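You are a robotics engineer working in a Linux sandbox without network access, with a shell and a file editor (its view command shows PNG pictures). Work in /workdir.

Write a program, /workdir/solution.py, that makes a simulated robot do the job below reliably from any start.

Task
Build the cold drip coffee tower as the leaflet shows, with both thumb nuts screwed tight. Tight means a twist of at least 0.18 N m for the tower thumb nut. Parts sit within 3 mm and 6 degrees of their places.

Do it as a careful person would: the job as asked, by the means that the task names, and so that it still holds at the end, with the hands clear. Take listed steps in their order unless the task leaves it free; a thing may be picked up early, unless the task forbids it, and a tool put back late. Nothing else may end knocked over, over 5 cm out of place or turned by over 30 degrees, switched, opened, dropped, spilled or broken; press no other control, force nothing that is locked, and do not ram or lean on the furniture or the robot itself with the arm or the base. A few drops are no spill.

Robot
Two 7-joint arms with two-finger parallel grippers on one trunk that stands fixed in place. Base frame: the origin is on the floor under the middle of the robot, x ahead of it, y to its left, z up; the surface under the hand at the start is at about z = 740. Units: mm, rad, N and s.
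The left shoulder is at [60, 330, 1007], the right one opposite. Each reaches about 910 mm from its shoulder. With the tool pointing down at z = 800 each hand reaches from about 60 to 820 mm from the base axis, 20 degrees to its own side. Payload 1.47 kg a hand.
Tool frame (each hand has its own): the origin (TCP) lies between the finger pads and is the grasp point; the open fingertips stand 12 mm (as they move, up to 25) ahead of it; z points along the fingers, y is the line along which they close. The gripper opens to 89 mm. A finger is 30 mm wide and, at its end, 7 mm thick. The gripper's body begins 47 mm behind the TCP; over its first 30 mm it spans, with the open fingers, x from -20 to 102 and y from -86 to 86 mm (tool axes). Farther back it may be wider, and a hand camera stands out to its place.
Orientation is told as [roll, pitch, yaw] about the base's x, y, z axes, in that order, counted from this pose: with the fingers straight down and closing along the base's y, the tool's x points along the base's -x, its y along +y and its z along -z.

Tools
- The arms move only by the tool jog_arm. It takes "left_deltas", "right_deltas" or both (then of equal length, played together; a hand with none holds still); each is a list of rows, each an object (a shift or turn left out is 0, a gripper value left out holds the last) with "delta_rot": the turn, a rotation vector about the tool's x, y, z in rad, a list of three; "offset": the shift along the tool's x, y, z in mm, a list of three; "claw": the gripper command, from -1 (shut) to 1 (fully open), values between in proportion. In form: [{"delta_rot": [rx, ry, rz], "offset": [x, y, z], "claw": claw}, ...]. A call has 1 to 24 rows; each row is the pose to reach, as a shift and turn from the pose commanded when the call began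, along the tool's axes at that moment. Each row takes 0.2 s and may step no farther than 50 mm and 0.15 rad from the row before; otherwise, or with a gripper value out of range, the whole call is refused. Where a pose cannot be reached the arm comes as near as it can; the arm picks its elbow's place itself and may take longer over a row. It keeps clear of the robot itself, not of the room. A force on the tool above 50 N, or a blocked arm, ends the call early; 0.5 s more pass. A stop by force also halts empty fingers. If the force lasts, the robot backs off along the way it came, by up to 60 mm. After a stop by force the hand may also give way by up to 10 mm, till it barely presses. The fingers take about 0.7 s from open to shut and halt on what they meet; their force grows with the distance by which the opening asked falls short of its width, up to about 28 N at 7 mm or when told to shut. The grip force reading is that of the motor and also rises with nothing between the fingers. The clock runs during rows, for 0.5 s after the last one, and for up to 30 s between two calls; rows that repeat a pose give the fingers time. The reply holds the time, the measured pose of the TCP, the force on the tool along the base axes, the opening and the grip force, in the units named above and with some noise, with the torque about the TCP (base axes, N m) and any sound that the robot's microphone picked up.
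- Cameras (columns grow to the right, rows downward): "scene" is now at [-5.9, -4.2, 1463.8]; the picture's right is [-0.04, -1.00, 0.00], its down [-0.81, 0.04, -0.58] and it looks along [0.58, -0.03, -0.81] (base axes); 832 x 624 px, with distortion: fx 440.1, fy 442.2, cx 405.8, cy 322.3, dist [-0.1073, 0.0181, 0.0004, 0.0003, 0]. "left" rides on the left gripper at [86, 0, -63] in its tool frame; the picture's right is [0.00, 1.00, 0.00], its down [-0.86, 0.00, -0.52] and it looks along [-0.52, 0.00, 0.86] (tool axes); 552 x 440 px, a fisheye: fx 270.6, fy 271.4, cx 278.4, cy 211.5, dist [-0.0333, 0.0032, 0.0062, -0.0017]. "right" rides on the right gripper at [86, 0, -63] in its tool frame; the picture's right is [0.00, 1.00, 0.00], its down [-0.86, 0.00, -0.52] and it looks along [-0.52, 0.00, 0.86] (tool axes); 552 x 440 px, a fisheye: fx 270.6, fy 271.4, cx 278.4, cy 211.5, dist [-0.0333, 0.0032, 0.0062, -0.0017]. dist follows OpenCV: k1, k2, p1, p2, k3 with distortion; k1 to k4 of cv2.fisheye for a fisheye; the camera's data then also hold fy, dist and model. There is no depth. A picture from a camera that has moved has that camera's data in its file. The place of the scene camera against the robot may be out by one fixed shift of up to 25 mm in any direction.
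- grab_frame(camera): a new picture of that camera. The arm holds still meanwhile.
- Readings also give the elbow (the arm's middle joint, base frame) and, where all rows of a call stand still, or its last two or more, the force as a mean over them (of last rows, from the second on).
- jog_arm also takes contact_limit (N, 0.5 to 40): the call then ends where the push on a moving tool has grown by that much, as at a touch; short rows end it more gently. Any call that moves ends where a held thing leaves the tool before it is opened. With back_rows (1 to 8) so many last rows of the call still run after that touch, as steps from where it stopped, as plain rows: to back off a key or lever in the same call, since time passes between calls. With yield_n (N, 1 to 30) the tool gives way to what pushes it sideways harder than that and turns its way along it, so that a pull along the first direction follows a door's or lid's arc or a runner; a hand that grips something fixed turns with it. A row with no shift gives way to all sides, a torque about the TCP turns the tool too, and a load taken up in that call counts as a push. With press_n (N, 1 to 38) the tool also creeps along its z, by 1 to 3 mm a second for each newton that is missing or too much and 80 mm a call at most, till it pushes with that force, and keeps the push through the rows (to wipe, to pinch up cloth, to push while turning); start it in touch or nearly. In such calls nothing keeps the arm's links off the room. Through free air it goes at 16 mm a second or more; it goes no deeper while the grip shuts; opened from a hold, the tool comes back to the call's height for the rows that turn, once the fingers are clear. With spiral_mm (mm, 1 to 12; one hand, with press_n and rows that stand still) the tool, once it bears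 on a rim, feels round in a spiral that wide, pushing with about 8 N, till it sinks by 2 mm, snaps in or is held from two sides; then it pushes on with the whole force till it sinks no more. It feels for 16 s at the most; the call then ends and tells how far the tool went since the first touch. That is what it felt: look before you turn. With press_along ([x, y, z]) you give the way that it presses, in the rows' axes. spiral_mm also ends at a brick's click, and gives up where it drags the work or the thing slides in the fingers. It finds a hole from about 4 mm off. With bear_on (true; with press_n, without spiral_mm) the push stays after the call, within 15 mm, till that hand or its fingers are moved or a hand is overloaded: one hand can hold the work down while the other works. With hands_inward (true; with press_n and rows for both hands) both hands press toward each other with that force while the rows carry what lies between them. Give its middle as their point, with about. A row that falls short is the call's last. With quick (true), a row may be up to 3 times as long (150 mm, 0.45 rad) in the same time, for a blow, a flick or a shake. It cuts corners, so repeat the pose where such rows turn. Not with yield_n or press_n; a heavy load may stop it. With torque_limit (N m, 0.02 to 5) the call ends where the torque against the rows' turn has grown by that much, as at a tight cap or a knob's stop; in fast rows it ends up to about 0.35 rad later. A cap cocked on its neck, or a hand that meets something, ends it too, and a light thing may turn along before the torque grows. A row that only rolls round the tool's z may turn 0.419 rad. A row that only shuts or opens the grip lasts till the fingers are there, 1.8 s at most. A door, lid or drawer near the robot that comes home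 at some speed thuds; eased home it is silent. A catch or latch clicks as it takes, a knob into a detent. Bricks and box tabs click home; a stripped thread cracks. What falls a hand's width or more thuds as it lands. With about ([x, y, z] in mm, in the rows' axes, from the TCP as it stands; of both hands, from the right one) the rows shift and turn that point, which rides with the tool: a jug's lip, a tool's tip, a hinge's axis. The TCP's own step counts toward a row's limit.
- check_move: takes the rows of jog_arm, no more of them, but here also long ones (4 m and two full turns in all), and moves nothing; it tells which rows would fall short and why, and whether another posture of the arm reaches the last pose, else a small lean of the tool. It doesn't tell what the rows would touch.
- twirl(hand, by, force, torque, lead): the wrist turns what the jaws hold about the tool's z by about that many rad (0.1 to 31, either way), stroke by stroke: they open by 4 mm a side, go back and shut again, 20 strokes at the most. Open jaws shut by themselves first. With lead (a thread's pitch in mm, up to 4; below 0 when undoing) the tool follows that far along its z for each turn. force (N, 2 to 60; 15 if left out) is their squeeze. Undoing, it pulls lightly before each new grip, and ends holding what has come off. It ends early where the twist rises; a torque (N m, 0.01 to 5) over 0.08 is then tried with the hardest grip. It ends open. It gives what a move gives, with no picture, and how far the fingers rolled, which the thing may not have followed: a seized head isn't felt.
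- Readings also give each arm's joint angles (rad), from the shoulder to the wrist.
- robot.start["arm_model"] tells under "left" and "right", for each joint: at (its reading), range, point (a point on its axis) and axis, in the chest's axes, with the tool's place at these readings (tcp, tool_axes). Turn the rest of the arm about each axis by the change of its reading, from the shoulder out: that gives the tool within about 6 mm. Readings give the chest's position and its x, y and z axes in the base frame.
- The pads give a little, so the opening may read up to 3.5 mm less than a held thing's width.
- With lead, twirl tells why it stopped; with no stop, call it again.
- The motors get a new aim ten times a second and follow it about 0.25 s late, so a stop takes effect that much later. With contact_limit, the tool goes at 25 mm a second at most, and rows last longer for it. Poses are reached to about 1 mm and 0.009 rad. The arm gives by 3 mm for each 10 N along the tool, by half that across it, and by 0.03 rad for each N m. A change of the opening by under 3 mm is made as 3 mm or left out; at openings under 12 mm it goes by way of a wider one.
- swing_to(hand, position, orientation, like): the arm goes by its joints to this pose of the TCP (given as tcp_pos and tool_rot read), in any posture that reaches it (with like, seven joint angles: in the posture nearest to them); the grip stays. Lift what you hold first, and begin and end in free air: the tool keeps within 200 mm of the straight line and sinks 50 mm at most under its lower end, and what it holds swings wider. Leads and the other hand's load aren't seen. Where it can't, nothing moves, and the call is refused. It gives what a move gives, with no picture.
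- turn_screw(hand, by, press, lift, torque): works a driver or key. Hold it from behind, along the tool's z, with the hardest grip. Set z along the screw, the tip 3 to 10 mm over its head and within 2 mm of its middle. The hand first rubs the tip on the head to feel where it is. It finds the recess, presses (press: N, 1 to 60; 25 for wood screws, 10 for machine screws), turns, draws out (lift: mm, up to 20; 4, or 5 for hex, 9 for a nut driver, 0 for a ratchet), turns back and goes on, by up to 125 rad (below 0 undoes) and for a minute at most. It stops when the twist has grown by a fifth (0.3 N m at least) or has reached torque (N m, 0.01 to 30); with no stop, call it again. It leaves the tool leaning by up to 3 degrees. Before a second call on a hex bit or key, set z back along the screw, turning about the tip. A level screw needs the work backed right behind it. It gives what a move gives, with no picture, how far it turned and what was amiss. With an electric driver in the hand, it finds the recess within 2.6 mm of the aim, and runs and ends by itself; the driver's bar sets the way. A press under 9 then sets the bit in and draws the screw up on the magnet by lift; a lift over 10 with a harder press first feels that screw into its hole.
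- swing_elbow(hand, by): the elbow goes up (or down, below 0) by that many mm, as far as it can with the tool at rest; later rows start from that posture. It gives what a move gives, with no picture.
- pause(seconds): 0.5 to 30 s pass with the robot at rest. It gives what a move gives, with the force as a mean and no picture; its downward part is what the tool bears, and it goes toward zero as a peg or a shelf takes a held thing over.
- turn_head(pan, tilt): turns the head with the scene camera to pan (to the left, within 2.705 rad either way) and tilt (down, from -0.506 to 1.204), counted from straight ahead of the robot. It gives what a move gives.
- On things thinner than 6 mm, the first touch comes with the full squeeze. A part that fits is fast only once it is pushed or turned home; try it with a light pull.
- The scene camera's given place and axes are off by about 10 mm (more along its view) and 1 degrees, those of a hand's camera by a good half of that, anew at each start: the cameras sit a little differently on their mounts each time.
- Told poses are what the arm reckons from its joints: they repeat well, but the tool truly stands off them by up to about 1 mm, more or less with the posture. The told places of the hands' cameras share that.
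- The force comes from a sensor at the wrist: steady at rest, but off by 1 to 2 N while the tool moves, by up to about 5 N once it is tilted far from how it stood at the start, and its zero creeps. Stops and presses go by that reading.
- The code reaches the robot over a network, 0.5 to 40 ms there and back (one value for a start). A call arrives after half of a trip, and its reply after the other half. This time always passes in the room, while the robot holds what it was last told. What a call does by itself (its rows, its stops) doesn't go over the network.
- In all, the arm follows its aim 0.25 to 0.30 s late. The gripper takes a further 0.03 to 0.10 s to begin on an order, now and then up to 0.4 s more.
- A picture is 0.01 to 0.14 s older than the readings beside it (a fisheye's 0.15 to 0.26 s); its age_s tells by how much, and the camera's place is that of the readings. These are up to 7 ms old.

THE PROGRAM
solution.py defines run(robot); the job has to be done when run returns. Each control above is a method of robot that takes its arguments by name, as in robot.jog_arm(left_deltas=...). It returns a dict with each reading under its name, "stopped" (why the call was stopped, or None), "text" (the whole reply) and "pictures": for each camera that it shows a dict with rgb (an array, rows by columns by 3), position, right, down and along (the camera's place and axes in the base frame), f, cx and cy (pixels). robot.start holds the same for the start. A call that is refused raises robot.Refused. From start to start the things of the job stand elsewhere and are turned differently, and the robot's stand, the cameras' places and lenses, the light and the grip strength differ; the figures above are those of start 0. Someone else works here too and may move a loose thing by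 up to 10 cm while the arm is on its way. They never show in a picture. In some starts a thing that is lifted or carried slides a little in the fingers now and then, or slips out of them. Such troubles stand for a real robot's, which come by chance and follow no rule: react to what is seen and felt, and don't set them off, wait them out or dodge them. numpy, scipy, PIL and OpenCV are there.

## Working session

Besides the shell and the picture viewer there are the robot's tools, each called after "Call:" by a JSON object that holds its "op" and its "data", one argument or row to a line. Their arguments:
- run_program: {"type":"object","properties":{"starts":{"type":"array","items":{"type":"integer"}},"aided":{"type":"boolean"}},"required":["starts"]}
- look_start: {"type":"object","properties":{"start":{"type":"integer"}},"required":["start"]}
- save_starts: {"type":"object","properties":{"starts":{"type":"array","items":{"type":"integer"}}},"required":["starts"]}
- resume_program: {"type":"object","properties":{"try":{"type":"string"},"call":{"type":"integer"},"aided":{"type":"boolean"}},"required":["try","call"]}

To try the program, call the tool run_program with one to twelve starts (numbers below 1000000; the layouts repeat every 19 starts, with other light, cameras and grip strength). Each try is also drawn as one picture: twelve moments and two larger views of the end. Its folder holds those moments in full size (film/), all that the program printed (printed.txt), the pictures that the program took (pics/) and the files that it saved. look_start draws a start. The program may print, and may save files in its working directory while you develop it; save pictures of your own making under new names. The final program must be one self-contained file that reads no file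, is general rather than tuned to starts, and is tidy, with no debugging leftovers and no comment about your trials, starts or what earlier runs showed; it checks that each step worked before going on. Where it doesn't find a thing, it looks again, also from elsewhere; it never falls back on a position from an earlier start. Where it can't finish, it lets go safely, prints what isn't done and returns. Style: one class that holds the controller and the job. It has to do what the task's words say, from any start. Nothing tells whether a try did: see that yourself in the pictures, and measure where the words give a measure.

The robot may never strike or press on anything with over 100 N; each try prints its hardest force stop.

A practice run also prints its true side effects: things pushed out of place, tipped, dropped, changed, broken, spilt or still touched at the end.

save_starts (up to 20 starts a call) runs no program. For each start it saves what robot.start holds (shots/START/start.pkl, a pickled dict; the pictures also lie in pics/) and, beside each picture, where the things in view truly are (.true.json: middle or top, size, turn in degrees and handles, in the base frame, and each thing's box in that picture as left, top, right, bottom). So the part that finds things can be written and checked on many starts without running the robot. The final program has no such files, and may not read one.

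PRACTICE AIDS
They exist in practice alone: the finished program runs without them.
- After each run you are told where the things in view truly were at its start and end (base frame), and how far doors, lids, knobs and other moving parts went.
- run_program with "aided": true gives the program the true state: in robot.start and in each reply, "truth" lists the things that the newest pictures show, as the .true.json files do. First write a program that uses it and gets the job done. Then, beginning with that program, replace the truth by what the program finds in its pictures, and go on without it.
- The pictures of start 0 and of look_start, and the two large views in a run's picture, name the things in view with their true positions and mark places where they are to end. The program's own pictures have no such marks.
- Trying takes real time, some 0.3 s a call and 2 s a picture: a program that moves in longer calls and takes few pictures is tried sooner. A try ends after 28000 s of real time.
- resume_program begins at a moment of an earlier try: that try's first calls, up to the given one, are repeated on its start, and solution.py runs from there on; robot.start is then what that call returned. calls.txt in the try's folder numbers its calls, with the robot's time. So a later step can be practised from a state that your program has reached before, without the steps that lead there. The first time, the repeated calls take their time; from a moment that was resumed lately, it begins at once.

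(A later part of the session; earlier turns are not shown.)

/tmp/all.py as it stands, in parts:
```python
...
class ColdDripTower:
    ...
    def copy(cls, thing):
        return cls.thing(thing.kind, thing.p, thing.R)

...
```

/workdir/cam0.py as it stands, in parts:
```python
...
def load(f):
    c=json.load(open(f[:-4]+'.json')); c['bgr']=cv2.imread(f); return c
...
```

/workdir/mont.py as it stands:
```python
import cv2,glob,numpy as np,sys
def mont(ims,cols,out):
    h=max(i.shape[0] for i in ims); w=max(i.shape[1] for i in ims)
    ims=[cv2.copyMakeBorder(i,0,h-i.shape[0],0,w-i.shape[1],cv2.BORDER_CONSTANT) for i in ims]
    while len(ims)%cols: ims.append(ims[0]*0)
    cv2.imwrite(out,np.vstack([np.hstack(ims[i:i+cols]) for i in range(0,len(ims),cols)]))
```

Call:
{"op": "run_program", "data": {
  "starts": [140,141,142,143,144,145,146,147,148,149,150,151]
}}

```text
start 140: the program ran to its end; ended at 1122 s after 421 calls; force stops 0; side effects: none; picture: runs/028_start140/film.png
truly, at the start (base frame, mm): drip tower base middle [458.0, 27.0, 842.0], turned -98.0 degrees; coffee beaker middle [305.0, 355.0, 767.0], turned 129.0 degrees; beaker funnel middle [327.0, 265.0, 747.0], turned -20.0 degrees; amber filter cup middle [298.0, 68.0, 761.0], turned -49.0 degrees; mesh basket middle [308.0, -156.0, 758.0], turned -65.0 degrees; spreader lid middle [286.0, -401.0, 748.0], turned -119.0 degrees; brass drip nozzle middle [327.0, -8.0, 756.0], turned 93.0 degrees; blue water flask middle [292.0, -272.0, 771.0], turned -153.0 degrees; wooden flask lid middle [418.0, -361.0, 775.0], turned -95.0 degrees; tower post middle [569.0, 408.0, 777.0], turned 149.0 degrees; tower post middle [489.0, 328.0, 777.0], turned -177.0 degrees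; tower post middle [499.0, 270.0, 777.0], turned -153.0 degrees; tower post middle [325.0, 454.0, 777.0], turned -99.0 degrees; tower plate middle [415.0, 255.0, 745.0], turned -97.0 degrees; tower plate middle [676.0, 94.0, 745.0], turned 0.0 degrees; tower thumb nut middle [641.0, 302.0, 747.0], turned -89.0 degrees
truly, at the end (base frame, mm): drip tower base middle [458.0, 27.0, 842.0], turned -98.0 degrees; coffee beaker middle [458.0, 27.0, 783.0], turned 132.0 degrees; beaker funnel middle [458.0, 26.0, 812.0], turned -15.0 degrees; amber filter cup middle [458.0, 27.0, 860.0], turned -45.0 degrees; mesh basket middle [458.0, 27.0, 872.0], turned -61.0 degrees; spreader lid middle [458.0, 27.0, 893.0], turned -117.0 degrees; brass drip nozzle middle [458.0, 27.0, 930.0], turned 95.0 degrees; blue water flask middle [458.0, 27.0, 966.0], turned -149.0 degrees; wooden flask lid middle [459.0, 27.0, 1004.0], turned -95.0 degrees; tower post middle [468.0, 92.0, 884.0], turned 152.0 degrees; tower post middle [468.0, 92.0, 799.0], turned -175.0 degrees; tower post middle [449.0, -39.0, 884.0], turned -149.0 degrees; tower post middle [448.0, -38.0, 799.0], turned -106.0 degrees; tower plate middle [458.0, 26.0, 842.0], turned -99.0 degrees; tower plate middle [459.0, 27.0, 927.0], turned -98.0 degrees; tower thumb nut middle [467.0, 92.0, 939.0], turned -103.0 degrees
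The tower is built and both nuts are tight.

start 141: the program ran to its end; ended at 1595 s after 617 calls; force stops 0; side effects: none; picture: runs/028_start141/film.png
truly, at the start (base frame, mm): drip tower base middle [641.0, 102.0, 842.0], turned 89.0 degrees; coffee beaker middle [429.0, 435.0, 767.0], turned 45.0 degrees; beaker funnel middle [395.0, 146.0, 747.0], turned -81.0 degrees; amber filter cup middle [499.0, 75.0, 761.0], turned 79.0 degrees; mesh basket middle [360.0, -235.0, 758.0], turned -21.0 degrees; spreader lid middle [456.0, -419.0, 748.0], turned 96.0 degrees; brass drip nozzle middle [600.0, -358.0, 756.0], turned -126.0 degrees; blue water flask middle [557.0, -209.0, 770.0], turned -131.0 degrees; wooden flask lid middle [456.0, -273.0, 775.0], turned -107.0 degrees; tower post middle [384.0, 297.0, 777.0], turned -149.0 degrees; tower post middle [343.0, 210.0, 777.0], turned 127.0 degrees; tower post middle [581.0, 278.0, 777.0], turned 102.0 degrees; tower post middle [392.0, 75.0, 777.0], turned -21.0 degrees; tower plate middle [501.0, 214.0, 745.0], turned -74.0 degrees; tower plate middle [616.0, -154.0, 745.0], turned 82.0 degrees; tower thumb nut middle [733.0, 301.0, 747.0], turned -100.0 degrees
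truly, at the end (base frame, mm): drip tower base middle [640.0, 103.0, 842.0], turned 88.0 degrees; coffee beaker middle [640.0, 103.0, 783.0], turned 43.0 degrees; beaker funnel middle [640.0, 104.0, 812.0], turned -82.0 degrees; amber filter cup middle [641.0, 103.0, 860.0], turned 77.0 degrees; mesh basket middle [641.0, 104.0, 872.0], turned -24.0 degrees; spreader lid middle [640.0, 104.0, 893.0], turned 88.0 degrees; brass drip nozzle middle [639.0, 103.0, 930.0], turned -126.0 degrees; blue water flask middle [639.0, 103.0, 966.0], turned -112.0 degrees; wooden flask lid middle [640.0, 104.0, 1004.0], turned -111.0 degrees; tower post middle [642.0, 169.0, 884.0], turned -62.0 degrees; tower post middle [642.0, 170.0, 799.0], turned -137.0 degrees; tower post middle [637.0, 37.0, 884.0], turned 100.0 degrees; tower post middle [637.0, 37.0, 799.0], turned -101.0 degrees; tower plate middle [640.0, 104.0, 842.0], turned -92.0 degrees; tower plate middle [640.0, 103.0, 927.0], turned 88.0 degrees; tower thumb nut middle [637.0, 37.0, 939.0], turned -124.0 degrees
Setback: the post slipped out of the fingers
Setback: the fingers missed the spreader
Setback: the flask is no longer where it was
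Setback: the flask is no longer where it was
The tower is built and both nuts are tight.

start 142: the program ran to its end; ended at 1219 s after 465 calls; force stops 0; side effects: none; picture: runs/028_start142/film.png
truly, at the start (base frame, mm): drip tower base middle [439.0, -158.0, 842.0], turned 34.0 degrees; coffee beaker middle [571.0, 357.0, 767.0], turned -81.0 degrees; beaker funnel middle [450.0, 323.0, 747.0], turned 95.0 degrees; amber filter cup middle [641.0, -117.0, 761.0], turned -33.0 degrees; mesh basket middle [599.0, -491.0, 758.0], turned 79.0 degrees; spreader lid middle [351.0, -536.0, 748.0], turned 162.0 degrees; brass drip nozzle middle [617.0, -6.0, 756.0], turned -135.0 degrees; blue water flask middle [345.0, -325.0, 771.0], turned 171.0 degrees; wooden flask lid middle [490.0, -438.0, 775.0], turned -90.0 degrees; tower post middle [456.0, 24.0, 777.0], turned -149.0 degrees; tower post middle [639.0, 179.0, 777.0], turned 6.0 degrees; tower post middle [611.0, 49.0, 777.0], turned -40.0 degrees; tower post middle [443.0, 142.0, 760.0], turned -54.0 degrees; tower plate middle [468.0, 163.0, 745.0], turned -99.0 degrees; tower plate middle [591.0, -323.0, 745.0], turned 91.0 degrees; tower thumb nut middle [659.0, 251.0, 747.0], turned -37.0 degrees
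truly, at the end (base frame, mm): drip tower base middle [440.0, -158.0, 842.0], turned 34.0 degrees; coffee beaker middle [440.0, -157.0, 783.0], turned -82.0 degrees; beaker funnel middle [440.0, -157.0, 812.0], turned 96.0 degrees; amber filter cup middle [441.0, -158.0, 860.0], turned -33.0 degrees; mesh basket middle [440.0, -158.0, 872.0], turned 79.0 degrees; spreader lid middle [441.0, -158.0, 893.0], turned 162.0 degrees; brass drip nozzle middle [441.0, -158.0, 930.0], turned -135.0 degrees; blue water flask middle [441.0, -157.0, 966.0], turned 171.0 degrees; wooden flask lid middle [441.0, -157.0, 1004.0], turned -90.0 degrees; tower post middle [386.0, -194.0, 799.0], turned -141.0 degrees; tower post middle [385.0, -195.0, 884.0], turned 6.0 degrees; tower post middle [495.0, -121.0, 799.0], turned 4.0 degrees; tower post middle [496.0, -121.0, 884.0], turned -81.0 degrees; tower plate middle [440.0, -158.0, 927.0], turned -147.0 degrees; tower plate middle [441.0, -157.0, 842.0], turned 34.0 degrees; tower thumb nut middle [385.0, -194.0, 939.0], turned -56.0 degrees
The tower is built and both nuts are tight.

start 143: the program ran to its end; ended at 1379 s after 532 calls; force stops 0; side effects: none; picture: runs/028_start143/film.png
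truly, at the start (base frame, mm): drip tower base middle [633.0, -48.0, 842.0], turned 168.0 degrees; coffee beaker middle [385.0, 363.0, 767.0], turned 163.0 degrees; beaker funnel middle [427.0, -77.0, 747.0], turned 171.0 degrees; amber filter cup middle [394.0, -306.0, 761.0], turned -48.0 degrees; mesh basket middle [605.0, -399.0, 758.0], turned -108.0 degrees; spreader lid middle [486.0, -447.0, 748.0], turned 95.0 degrees; brass drip nozzle middle [438.0, -460.0, 756.0], turned 171.0 degrees; blue water flask middle [680.0, -201.0, 781.0], turned 63.0 degrees; wooden flask lid middle [522.0, -329.0, 775.0], turned -75.0 degrees; tower post middle [537.0, 445.0, 777.0], turned 104.0 degrees; tower post middle [486.0, 172.0, 787.0], turned 30.0 degrees; tower post middle [437.0, 114.0, 787.0], turned 97.0 degrees; tower post middle [720.0, 235.0, 777.0], turned 0.0 degrees; tower plate middle [462.0, 176.0, 745.0], turned -110.0 degrees; tower plate middle [681.0, -231.0, 745.0], turned -64.0 degrees; tower thumb nut middle [437.0, 299.0, 747.0], turned -14.0 degrees
truly, at the end (base frame, mm): drip tower base middle [580.0, -42.0, 842.0], turned 170.0 degrees; coffee beaker middle [580.0, -42.0, 783.0], turned 164.0 degrees; beaker funnel middle [580.0, -41.0, 812.0], turned 171.0 degrees; amber filter cup middle [580.0, -41.0, 860.0], turned -48.0 degrees; spreader lid middle [579.0, -42.0, 893.0], turned 96.0 degrees; brass drip nozzle middle [580.0, -41.0, 930.0], turned 172.0 degrees; blue water flask middle [580.0, -42.0, 966.0], turned 65.0 degrees; wooden flask lid middle [580.0, -42.0, 1004.0], turned -75.0 degrees; tower post middle [515.0, -29.0, 884.0], turned 105.0 degrees; tower post middle [645.0, -54.0, 799.0], turned 129.0 degrees; tower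 post middle [515.0, -29.0, 799.0], turned 7.0 degrees; tower plate middle [580.0, -41.0, 842.0], turned 170.0 degrees; tower plate middle [580.0, -41.0, 927.0], turned -10.0 degrees; tower thumb nut middle [515.0, -30.0, 939.0], turned -31.0 degrees; tower thumb nut middle [645.0, -54.0, 939.0], turned 101.0 degrees; drilled wooden block middle [505.0, -263.0, 751.0], turned -75.0 degrees
Setback: the fingers met something on the way to the plate
The tower is built and both nuts are tight.

start 144: the program ran to its end; ended at 1559 s after 624 calls; force stops 0; side effects: none; picture: runs/028_start144/film.png
truly, at the start (base frame, mm): drip tower base middle [482.0, 121.0, 842.0], turned 14.0 degrees; coffee beaker middle [316.0, 181.0, 767.0], turned -72.0 degrees; beaker funnel middle [472.0, 464.0, 747.0], turned -70.0 degrees; amber filter cup middle [472.0, -18.0, 761.0], turned 4.0 degrees; mesh basket middle [335.0, -414.0, 758.0], turned -170.0 degrees; spreader lid middle [333.0, -282.0, 748.0], turned -116.0 degrees; brass drip nozzle middle [347.0, -218.0, 754.0], turned 24.0 degrees; blue water flask middle [365.0, -17.0, 771.0], turned 131.0 degrees; wooden flask lid middle [460.0, -237.0, 775.0], turned -103.0 degrees; tower post middle [341.0, 406.0, 777.0], turned -120.0 degrees; tower post middle [624.0, 373.0, 750.0], turned -86.0 degrees; tower post middle [528.0, 267.0, 789.0], turned 114.0 degrees; tower post middle [336.0, 102.0, 777.0], turned -112.0 degrees; tower plate middle [375.0, 287.0, 745.0], turned -15.0 degrees; tower plate middle [580.0, -295.0, 745.0], turned -93.0 degrees; tower thumb nut middle [654.0, 321.0, 747.0], turned -171.0 degrees
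truly, at the end (base frame, mm): drip tower base middle [482.0, 121.0, 842.0], turned 14.0 degrees; coffee beaker middle [482.0, 123.0, 783.0], turned -69.0 degrees; beaker funnel middle [482.0, 123.0, 812.0], turned -67.0 degrees; brass drip nozzle middle [483.0, 120.0, 930.0], turned 26.0 degrees; blue water flask middle [483.0, 121.0, 966.0], turned 134.0 degrees; wooden flask lid middle [484.0, 121.0, 1004.0], turned -99.0 degrees; tower post middle [547.0, 138.0, 799.0], turned -108.0 degrees; tower post middle [419.0, 105.0, 799.0], turned 105.0 degrees; tower post middle [418.0, 105.0, 884.0], turned -107.0 degrees; tower plate middle [482.0, 120.0, 927.0], turned 14.0 degrees; tower plate middle [482.0, 122.0, 842.0], turned -166.0 degrees; tower thumb nut middle [418.0, 105.0, 939.0], turned 175.0 degrees; tower thumb nut middle [546.0, 138.0, 939.0], turned -155.0 degrees; peg board middle [553.0, 342.0, 755.0], turned -91.0 degrees
Setback: the block is no longer where it was
The tower is built and both nuts are tight.

start 145: the program ran to its end; ended at 1169 s after 419 calls; force stops 0; side effects: none; picture: runs/028_start145/film.png
truly, at the start (base frame, mm): drip tower base middle [622.0, 53.0, 842.0], turned -86.0 degrees; coffee beaker middle [470.0, 55.0, 767.0], turned 173.0 degrees; beaker funnel middle [399.0, 148.0, 747.0], turned -66.0 degrees; amber filter cup middle [505.0, -60.0, 761.0], turned -39.0 degrees; mesh basket middle [434.0, -384.0, 758.0], turned 96.0 degrees; spreader lid middle [374.0, -261.0, 748.0], turned -16.0 degrees; brass drip nozzle middle [376.0, 0.0, 756.0], turned -17.0 degrees; blue water flask middle [719.0, -312.0, 771.0], turned -100.0 degrees; wooden flask lid middle [538.0, -286.0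, 775.0], turned -62.0 degrees; tower post middle [540.0, 439.0, 777.0], turned 117.0 degrees; tower post middle [490.0, 297.0, 777.0], turned 158.0 degrees; tower post middle [719.0, 218.0, 777.0], turned -107.0 degrees; tower post middle [474.0, 157.0, 777.0], turned -179.0 degrees; tower plate middle [544.0, 257.0, 745.0], turned -97.0 degrees; tower plate middle [678.0, -159.0, 745.0], turned -86.0 degrees; tower thumb nut middle [742.0, 392.0, 747.0], turned -26.0 degrees
truly, at the end (base frame, mm): drip tower base middle [622.0, 53.0, 842.0], turned -86.0 degrees; coffee beaker middle [622.0, 54.0, 783.0], turned 176.0 degrees; beaker funnel middle [621.0, 54.0, 812.0], turned -49.0 degrees; amber filter cup middle [622.0, 54.0, 860.0], turned -35.0 degrees; mesh basket middle [623.0, 53.0, 872.0], turned 100.0 degrees; spreader lid middle [622.0, 54.0, 893.0], turned -12.0 degrees; brass drip nozzle middle [622.0, 55.0, 930.0], turned -13.0 degrees; blue water flask middle [622.0, 55.0, 966.0], turned -97.0 degrees; wooden flask lid middle [622.0, 55.0, 1004.0], turned -82.0 degrees; tower post middle [618.0, 120.0, 799.0], turned 167.0 degrees; tower post middle [618.0, 120.0, 884.0], turned 165.0 degrees; tower post middle [626.0, -12.0, 884.0], turned -104.0 degrees; tower post middle [626.0, -12.0, 799.0], turned 172.0 degrees; tower plate middle [622.0, 54.0, 842.0], turned -86.0 degrees; tower plate middle [622.0, 54.0, 927.0], turned -87.0 degrees; tower thumb nut middle [626.0, -12.0, 939.0], turned -42.0 degrees
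The tower is built and both nuts are tight.

start 146: the program ran to its end; ended at 1168 s after 456 calls; force stops 0; side effects: none; picture: runs/028_start146/film.png
truly, at the start (base frame, mm): drip tower base middle [531.0, 26.0, 842.0], turned -97.0 degrees; coffee beaker middle [405.0, 420.0, 767.0], turned 126.0 degrees; beaker funnel middle [682.0, 36.0, 747.0], turned -66.0 degrees; amber filter cup middle [392.0, -294.0, 761.0], turned 125.0 degrees; mesh basket middle [604.0, -135.0, 758.0], turned 145.0 degrees; spreader lid middle [399.0, -55.0, 748.0], turned 108.0 degrees; brass drip nozzle middle [509.0, -481.0, 756.0], turned -40.0 degrees; blue water flask middle [500.0, -211.0, 770.0], turned -176.0 degrees; wooden flask lid middle [478.0, -404.0, 775.0], turned -94.0 degrees; tower post middle [687.0, 125.0, 777.0], turned -69.0 degrees; tower post middle [699.0, 161.0, 777.0], turned 89.0 degrees; tower post middle [626.0, 243.0, 789.0], turned -117.0 degrees; tower post middle [707.0, -132.0, 777.0], turned -79.0 degrees; tower plate middle [420.0, 232.0, 745.0], turned -123.0 degrees; tower plate middle [646.0, -431.0, 745.0], turned -78.0 degrees; tower thumb nut middle [549.0, 250.0, 747.0], turned 97.0 degrees
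truly, at the end (base frame, mm): drip tower base middle [531.0, 27.0, 842.0], turned -98.0 degrees; coffee beaker middle [532.0, 26.0, 783.0], turned 128.0 degrees; beaker funnel middle [532.0, 26.0, 812.0], turned -62.0 degrees; amber filter cup middle [531.0, 28.0, 860.0], turned 128.0 degrees; mesh basket middle [532.0, 28.0, 872.0], turned 149.0 degrees; spreader lid middle [532.0, 27.0, 893.0], turned 111.0 degrees; brass drip nozzle middle [532.0, 26.0, 930.0], turned -38.0 degrees; blue water flask middle [532.0, 25.0, 966.0], turned -177.0 degrees; wooden flask lid middle [532.0, 25.0, 1004.0], turned -90.0 degrees; tower post middle [540.0, 92.0, 884.0], turned -65.0 degrees; tower post middle [540.0, 92.0, 799.0], turned 40.0 degrees; tower post middle [523.0, -39.0, 799.0], turned -127.0 degrees; tower post middle [523.0, -39.0, 884.0], turned -77.0 degrees; tower plate middle [532.0, 27.0, 842.0], turned -98.0 degrees; tower plate middle [532.0, 26.0, 927.0], turned -98.0 degrees; tower thumb nut middle [522.0, -39.0, 939.0], turned 84.0 degrees
The tower is built and both nuts are tight.

start 147: the program ran to its end; ended at 1418 s after 558 calls; force stops 0; side effects: none; picture: runs/028_start147/film.png
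truly, at the start (base frame, mm): drip tower base middle [452.0, 74.0, 842.0], turned 85.0 degrees; coffee beaker middle [325.0, 240.0, 767.0], turned 79.0 degrees; beaker funnel middle [278.0, 374.0, 747.0], turned -175.0 degrees; amber filter cup middle [297.0, -40.0, 761.0], turned -143.0 degrees; mesh basket middle [314.0, -265.0, 758.0], turned 54.0 degrees; spreader lid middle [383.0, -392.0, 748.0], turned 156.0 degrees; brass drip nozzle middle [499.0, -83.0, 759.0], turned -101.0 degrees; blue water flask middle [496.0, -204.0, 766.0], turned 91.0 degrees; wooden flask lid middle [408.0, -221.0, 775.0], turned -100.0 degrees; tower post middle [341.0, 506.0, 777.0], turned 76.0 degrees; tower post middle [404.0, 429.0, 787.0], turned -13.0 degrees; tower post middle [318.0, 430.0, 777.0], turned -81.0 degrees; tower post middle [452.0, 270.0, 777.0], turned -70.0 degrees; tower plate middle [433.0, 461.0, 745.0], turned -98.0 degrees; tower plate middle [576.0, -202.0, 745.0], turned -94.0 degrees; tower thumb nut middle [462.0, 244.0, 747.0], turned -151.0 degrees
truly, at the end (base frame, mm): drip tower base middle [452.0, 75.0, 842.0], turned 85.0 degrees; coffee beaker middle [452.0, 74.0, 783.0], turned 74.0 degrees; beaker funnel middle [452.0, 74.0, 812.0], turned 179.0 degrees; amber filter cup middle [452.0, 76.0, 860.0], turned -148.0 degrees; mesh basket middle [452.0, 75.0, 872.0], turned 49.0 degrees; spreader lid middle [452.0, 76.0, 893.0], turned 152.0 degrees; brass drip nozzle middle [453.0, 75.0, 930.0], turned -92.0 degrees; blue water flask middle [453.0, 75.0, 966.0], turned 176.0 degrees; wooden flask lid middle [452.0, 75.0, 1004.0], turned -104.0 degrees; tower post middle [458.0, 141.0, 884.0], turned 93.0 degrees; tower post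 middle [446.0, 9.0, 799.0], turned -18.0 degrees; tower post middle [447.0, 9.0, 884.0], turned -84.0 degrees; tower post middle [458.0, 140.0, 799.0], turned -87.0 degrees; tower plate middle [452.0, 75.0, 842.0], turned -95.0 degrees; tower plate middle [452.0, 75.0, 927.0], turned -95.0 degrees; tower thumb nut middle [457.0, 140.0, 939.0], turned -177.0 degrees
Setback: the fingers missed the funnel
Setback: the flask does not sit as it should
The tower is built and both nuts are tight.

start 148: the program ran to its end; ended at 1730 s after 695 calls; force stops 0; side effects: none; picture: runs/028_start148/film.png
truly, at the start (base frame, mm): drip tower base middle [712.0, 57.0, 842.0], turned -178.0 degrees; coffee beaker middle [496.0, 212.0, 767.0], turned 170.0 degrees; beaker funnel middle [457.0, 487.0, 747.0], turned -72.0 degrees; amber filter cup middle [549.0, 43.0, 761.0], turned -94.0 degrees; mesh basket middle [413.0, 30.0, 758.0], turned -83.0 degrees; spreader lid middle [473.0, -395.0, 748.0], turned 152.0 degrees; brass drip nozzle middle [481.0, -21.0, 756.0], turned -8.0 degrees; blue water flask middle [609.0, -413.0, 771.0], turned 170.0 degrees; wooden flask lid middle [520.0, -255.0, 775.0], turned -96.0 degrees; tower post middle [556.0, 458.0, 777.0], turned 163.0 degrees; tower post middle [794.0, 152.0, 777.0], turned 58.0 degrees; tower post middle [510.0, 393.0, 777.0], turned 84.0 degrees; tower post middle [611.0, 271.0, 760.0], turned 168.0 degrees; tower plate middle [600.0, 235.0, 745.0], turned -98.0 degrees; tower plate middle [666.0, -116.0, 745.0], turned 104.0 degrees; tower thumb nut middle [573.0, 362.0, 747.0], turned 170.0 degrees
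truly, at the end (base frame, mm): drip tower base middle [577.0, 57.0, 842.0], turned -179.0 degrees; coffee beaker middle [577.0, 58.0, 783.0], turned 167.0 degrees; beaker funnel middle [577.0, 58.0, 812.0], turned -72.0 degrees; amber filter cup middle [578.0, 57.0, 860.0], turned -91.0 degrees; mesh basket middle [578.0, 57.0, 872.0], turned -83.0 degrees; spreader lid middle [578.0, 57.0, 893.0], turned 156.0 degrees; brass drip nozzle middle [578.0, 57.0, 930.0], turned -6.0 degrees; blue water flask middle [578.0, 57.0, 966.0], turned 171.0 degrees; wooden flask lid middle [578.0, 57.0, 1004.0], turned -96.0 degrees; tower post middle [511.0, 55.0, 884.0], turned 51.0 degrees; tower post middle [511.0, 56.0, 799.0], turned 107.0 degrees; tower post middle [643.0, 58.0, 884.0], turned 175.0 degrees; tower plate middle [578.0, 56.0, 927.0], turned -179.0 degrees; tower plate middle [578.0, 57.0, 842.0], turned -179.0 degrees; tower thumb nut middle [511.0, 55.0, 939.0], turned 156.0 degrees; tower thumb nut middle [643.0, 58.0, 939.0], turned 83.0 degrees
Setback: the fingers missed the beaker
Setback: the funnel slipped out of the fingers
Setback: the plate slipped out of the fingers
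Setback: the nut slipped out of the fingers
The tower is built and both nuts are tight.

start 149: the program ran to its end; ended at 1286 s after 493 calls; force stops 0; side effects: none; picture: runs/028_start149/film.png
truly, at the start (base frame, mm): drip tower base middle [641.0, 50.0, 842.0], turned -9.0 degrees; coffee beaker middle [728.0, 176.0, 767.0], turned -83.0 degrees; beaker funnel middle [497.0, 421.0, 747.0], turned -98.0 degrees; amber filter cup middle [425.0, 163.0, 761.0], turned 29.0 degrees; mesh basket middle [550.0, -437.0, 758.0], turned 22.0 degrees; spreader lid middle [446.0, -226.0, 748.0], turned -149.0 degrees; brass drip nozzle middle [622.0, -189.0, 756.0], turned 39.0 degrees; blue water flask middle [383.0, -348.0, 771.0], turned 45.0 degrees; wooden flask lid middle [542.0, -352.0, 775.0], turned -90.0 degrees; tower post middle [616.0, 415.0, 777.0], turned -63.0 degrees; tower post middle [467.0, 334.0, 777.0], turned 119.0 degrees; tower post middle [405.0, 453.0, 777.0], turned -86.0 degrees; tower post middle [636.0, 469.0, 777.0], turned 75.0 degrees; tower plate middle [519.0, 240.0, 745.0], turned -92.0 degrees; tower plate middle [656.0, -357.0, 745.0], turned 113.0 degrees; tower thumb nut middle [575.0, 277.0, 747.0], turned 87.0 degrees
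truly, at the end (base frame, mm): drip tower base middle [563.0, 62.0, 842.0], turned -9.0 degrees; coffee beaker middle [564.0, 63.0, 783.0], turned -58.0 degrees; beaker funnel middle [563.0, 63.0, 812.0], turned -96.0 degrees; amber filter cup middle [562.0, 63.0, 860.0], turned 30.0 degrees; brass drip nozzle middle [563.0, 64.0, 930.0], turned 43.0 degrees; blue water flask middle [563.0, 64.0, 966.0], turned 48.0 degrees; wooden flask lid middle [563.0, 64.0, 1004.0], turned -87.0 degrees; tower post middle [498.0, 73.0, 799.0], turned 144.0 degrees; tower post middle [498.0, 73.0, 884.0], turned 77.0 degrees; tower plate middle [563.0, 63.0, 927.0], turned -9.0 degrees; tower plate middle [563.0, 63.0, 842.0], turned 171.0 degrees; tower thumb nut middle [498.0, 73.0, 939.0], turned -23.0 degrees; drilled wooden block middle [542.0, -284.0, 751.0], turned -90.0 degrees
The tower is built and both nuts are tight.

start 150: the program ran to its end; ended at 1297 s after 486 calls; force stops 0; side effects: none; picture: runs/028_start150/film.png
truly, at the start (base frame, mm): drip tower base middle [446.0, 2.0, 842.0], turned 70.0 degrees; coffee beaker middle [343.0, 254.0, 767.0], turned -133.0 degrees; beaker funnel middle [355.0, 432.0, 747.0], turned -136.0 degrees; amber filter cup middle [324.0, -16.0, 761.0], turned -178.0 degrees; mesh basket middle [660.0, -74.0, 758.0], turned 151.0 degrees; spreader lid middle [488.0, -406.0, 748.0], turned 27.0 degrees; brass drip nozzle middle [332.0, -361.0, 756.0], turned -146.0 degrees; blue water flask middle [620.0, -271.0, 781.0], turned 68.0 degrees; wooden flask lid middle [434.0, -308.0, 775.0], turned -85.0 degrees; tower post middle [447.0, 414.0, 777.0], turned -21.0 degrees; tower post middle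 [540.0, 155.0, 777.0], turned -162.0 degrees; tower post middle [686.0, 310.0, 777.0], turned -17.0 degrees; tower post middle [556.0, 467.0, 777.0], turned 67.0 degrees; tower plate middle [594.0, 66.0, 745.0], turned -80.0 degrees; tower plate middle [632.0, -340.0, 745.0], turned 107.0 degrees; tower thumb nut middle [386.0, 539.0, 747.0], turned -57.0 degrees
truly, at the end (base frame, mm): drip tower base middle [446.0, 2.0, 842.0], turned 70.0 degrees; coffee beaker middle [446.0, 2.0, 783.0], turned -131.0 degrees; beaker funnel middle [446.0, 2.0, 812.0], turned -124.0 degrees; amber filter cup middle [446.0, 2.0, 860.0], turned 174.0 degrees; mesh basket middle [446.0, 2.0, 872.0], turned 154.0 degrees; spreader lid middle [446.0, 2.0, 893.0], turned 29.0 degrees; brass drip nozzle middle [447.0, 2.0, 930.0], turned -144.0 degrees; blue water flask middle [447.0, 3.0, 966.0], turned 71.0 degrees; wooden flask lid middle [446.0, 2.0, 1004.0], turned -85.0 degrees; tower post middle [468.0, 64.0, 799.0], turned -19.0 degrees; tower post middle [424.0, -60.0, 799.0], turned 109.0 degrees; tower post middle [469.0, 65.0, 884.0], turned -10.0 degrees; tower post middle [424.0, -60.0, 884.0], turned 70.0 degrees; tower plate middle [447.0, 3.0, 842.0], turned -109.0 degrees; tower plate middle [447.0, 3.0, 927.0], turned 70.0 degrees; tower thumb nut middle [468.0, 65.0, 939.0], turned -71.0 degrees
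Setback: the fingers missed the funnel
The tower is built and both nuts are tight.

start 151: the program ran to its end; ended at 1644 s after 584 calls; force stops 0; side effects: none; picture: runs/028_start151/film.png
truly, at the start (base frame, mm): drip tower base middle [636.0, -18.0, 842.0], turned -87.0 degrees; coffee beaker middle [608.0, 233.0, 767.0], turned -31.0 degrees; beaker funnel middle [527.0, -27.0, 747.0], turned -142.0 degrees; amber filter cup middle [504.0, -118.0, 761.0], turned 142.0 degrees; mesh basket middle [462.0, -283.0, 758.0], turned -26.0 degrees; spreader lid middle [572.0, -518.0, 748.0], turned -105.0 degrees; brass drip nozzle middle [809.0, -120.0, 766.0], turned -89.0 degrees; blue water flask middle [731.0, -261.0, 781.0], turned -86.0 degrees; wooden flask lid middle [591.0, -379.0, 775.0], turned -75.0 degrees; tower post middle [469.0, 249.0, 777.0], turned -32.0 degrees; tower post middle [485.0, 203.0, 777.0], turned -10.0 degrees; tower post middle [546.0, 16.0, 777.0], turned -176.0 degrees; tower post middle [692.0, 386.0, 777.0], turned -112.0 degrees; tower plate middle [791.0, -86.0, 745.0], turned -93.0 degrees; tower plate middle [713.0, -344.0, 745.0], turned -115.0 degrees; tower thumb nut middle [594.0, 119.0, 747.0], turned 36.0 degrees
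truly, at the end (base frame, mm): drip tower base middle [635.0, -18.0, 842.0], turned -87.0 degrees; coffee beaker middle [634.0, -19.0, 783.0], turned -28.0 degrees; beaker funnel middle [633.0, -19.0, 812.0], turned -139.0 degrees; amber filter cup middle [635.0, -19.0, 860.0], turned 145.0 degrees; mesh basket middle [635.0, -19.0, 872.0], turned -22.0 degrees; spreader lid middle [635.0, -18.0, 893.0], turned -102.0 degrees; brass drip nozzle middle [635.0, -18.0, 930.0], turned 154.0 degrees; blue water flask middle [635.0, -18.0, 966.0], turned -84.0 degrees; wooden flask lid middle [634.0, -18.0, 1004.0], turned -83.0 degrees; tower post middle [638.0, -85.0, 799.0], turned -176.0 degrees; tower post middle [631.0, 47.0, 884.0], turned -25.0 degrees; tower post middle [631.0, 47.0, 799.0], turned 155.0 degrees; tower post middle [639.0, -84.0, 884.0], turned -139.0 degrees; tower plate middle [636.0, -18.0, 927.0], turned -87.0 degrees; tower plate middle [635.0, -18.0, 842.0], turned -87.0 degrees; tower thumb nut middle [639.0, -84.0, 939.0], turned 22.0 degrees
Setback: the post slipped out of the fingers
The tower is built and both nuts are tight.
```

```bash
cd /workdir; cmp solution.py final_028.py && echo same; ls runs/028_start143 runs/028_start143/film; grep -n twirl runs/028_start143/calls.txt | cut -c1-300; head -5 runs/028_start143/calls.txt | cut -c1-250
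```

```text
same
runs/028_start143:
calls.txt
film
film.png
pics
printed.txt
solution.py

runs/028_start143/film:
00_0s.png
01_37s.png
02_101s.png
03_145s.png
04_211s.png
05_297s.png
06_372s.png
07_516s.png
08_749s.png
09_1005s.png
10_1231s.png
11_1379s.png
434:434 945.1 s twirl
435:435 1004.5 s twirl
436:436 1037.0 s twirl
437:437 1048.5 s twirl
461:461 1146.2 s twirl
462:462 1205.9 s twirl
463:463 1230.9 s twirl
464:464 1259.6 s twirl
1 1.2 s jog_arm
2 2.3 s jog_arm
3 5.8 s swing_to
4 9.1 s swing_to
5 10.5 s jog_arm
```

View /workdir/runs/028_start144/film.png

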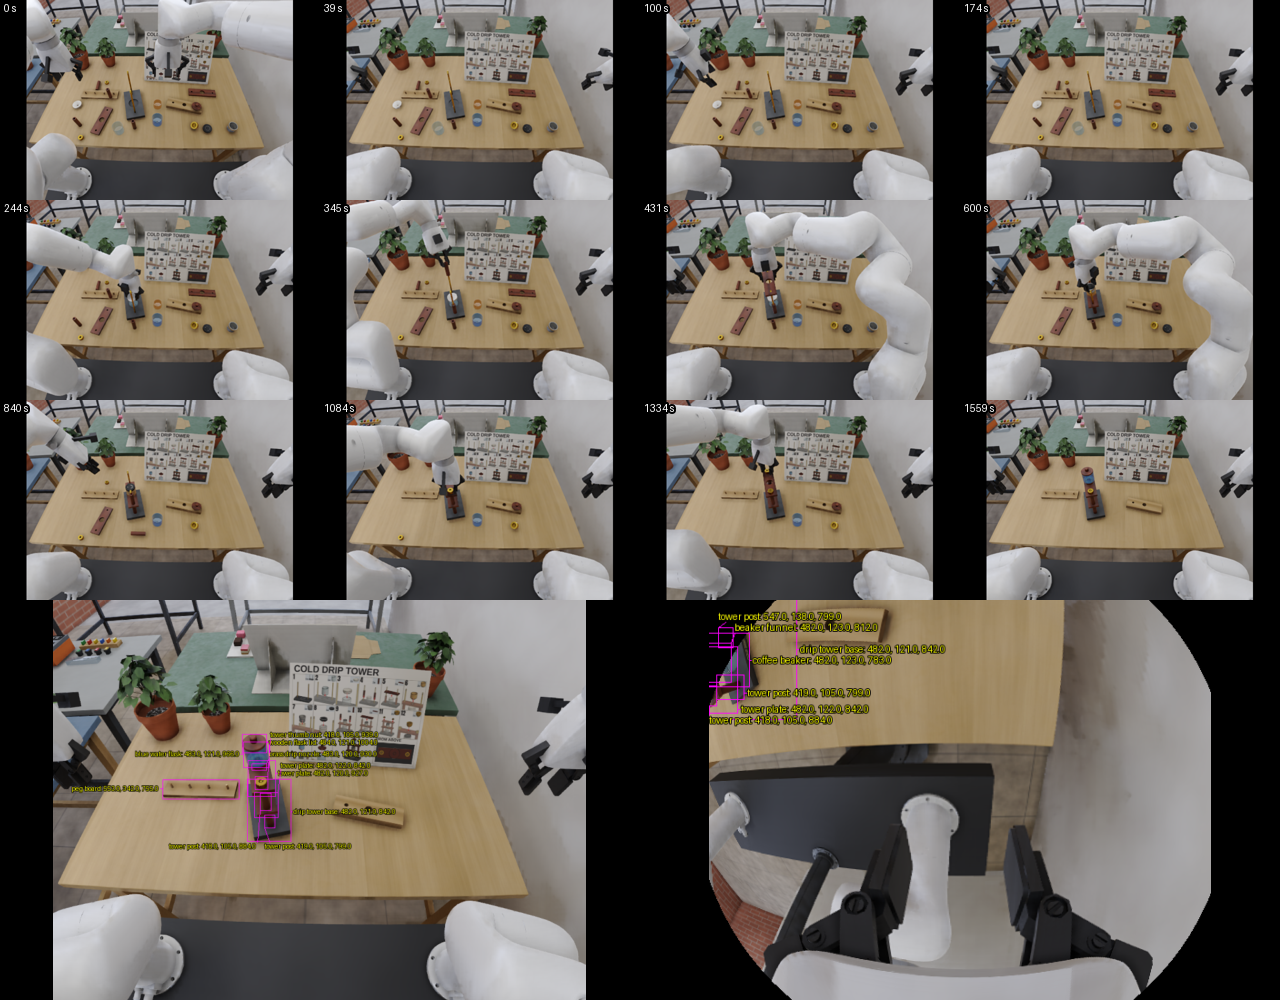

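```bash
cd /workdir && export OMP_NUM_THREADS=1 && cat > v28.py <<'E'
import glob,json,cv2,numpy as np
from mont import mont
B={140:(458,27,-98),141:(640,103,88),142:(440,-158,34),143:(580,-42,170),144:(482,121,14),145:(622,53,-86),146:(531,27,-98),147:(452,75,85),148:(577,57,-179),149:(563,62,-9),150:(446,2,70),151:(635,-18,-87)}
no=lambda f:int(f.split('/')[-1].split('_')[0])
A=[];L=[]
for s,(x,y,yaw) in B.items():
    F=sorted([f for f in glob.glob(f'runs/028_start{s}/pics/*.png') if 'scene' not in f],key=no)
    def side(f):
        c=json.load(open(f[:-4]+'.json')); d=np.array([x,y,880.])-c['position']; n=np.linalg.norm(d)
        across=abs(d[:2]@[-np.sin(np.radians(yaw)),np.cos(np.radians(yaw))])/n
        return across*(d@c['along']/n>0.72)*(n<450)
    f=max(F[-22:],key=side)
    for out,g in ((A,f),(L,F[-1])):
        im=cv2.rotate(cv2.imread(g),cv2.ROTATE_180).copy(); cv2.putText(im,f'{s} pic {no(g)}/{no(F[-1])}',(5,25),0,0.8,(0,255,0),2); out.append(im)
mont(A,4,'pics/end_side.png'); mont(L,4,'pics/end_last.png')
ims=[]
for s in B:
    im=cv2.imread(sorted(glob.glob(f'runs/028_start{s}/film/*.png'))[-1]); im=cv2.resize(im,(520,390)); cv2.putText(im,str(s),(5,25),0,0.8,(0,255,0),2); ims.append(im)
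mont(ims,4,'pics/end_scene.png')
E
python v28.py; for s in $(seq 140 151); do echo -n "$s: "; grep twirl runs/028_start$s/calls.txt | awk '{printf "%s@%s ",$1,$2}'; echo; done
```

```text
140: 326@702.0 327@761.3 328@794.0 329@805.5 353@905.5 354@965.7 355@1000.7 356@1012.0 
141: 477@1057.6 478@1117.1 479@1151.4 480@1162.8 504@1265.5 505@1324.6 506@1359.4 507@1370.9 
142: 358@784.0 359@822.1 360@869.3 361@881.0 396@1001.1 397@1061.7 398@1094.3 399@1106.0 
143: 434@945.1 435@1004.5 436@1037.0 437@1048.5 461@1146.2 462@1205.9 463@1230.9 464@1259.6 
144: 507@1084.2 508@1132.3 509@1187.3 510@1199.0 554@1334.3 555@1383.2 556@1426.8 557@1439.5 
145: 324@711.2 325@770.6 326@804.3 327@816.9 351@914.8 352@974.6 353@1006.4 354@1047.7 
146: 357@748.9 358@808.2 359@834.2 360@846.1 384@946.9 385@1016.1 386@1030.4 387@1041.8 
147: 395@832.6 396@891.5 397@927.3 398@939.0 422@1035.1 423@1095.2 424@1129.7 425@1141.3 
148: 597@1304.0 598@1363.5 599@1395.5 600@1407.0 625@1505.5 626@1565.0 627@1598.6 628@1611.4 
149: 374@795.7 375@855.1 376@887.4 377@898.3 423@1049.9 424@1109.0 425@1141.4 426@1165.5 
150: 390@853.8 391@902.0 392@944.8 393@956.2 418@1055.7 419@1114.7 420@1140.3 421@1184.8 
151: 468@1142.8 469@1202.9 470@1257.4 471@1277.1 515@1419.0 516@1479.2 517@1511.6 518@1523.3 
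```

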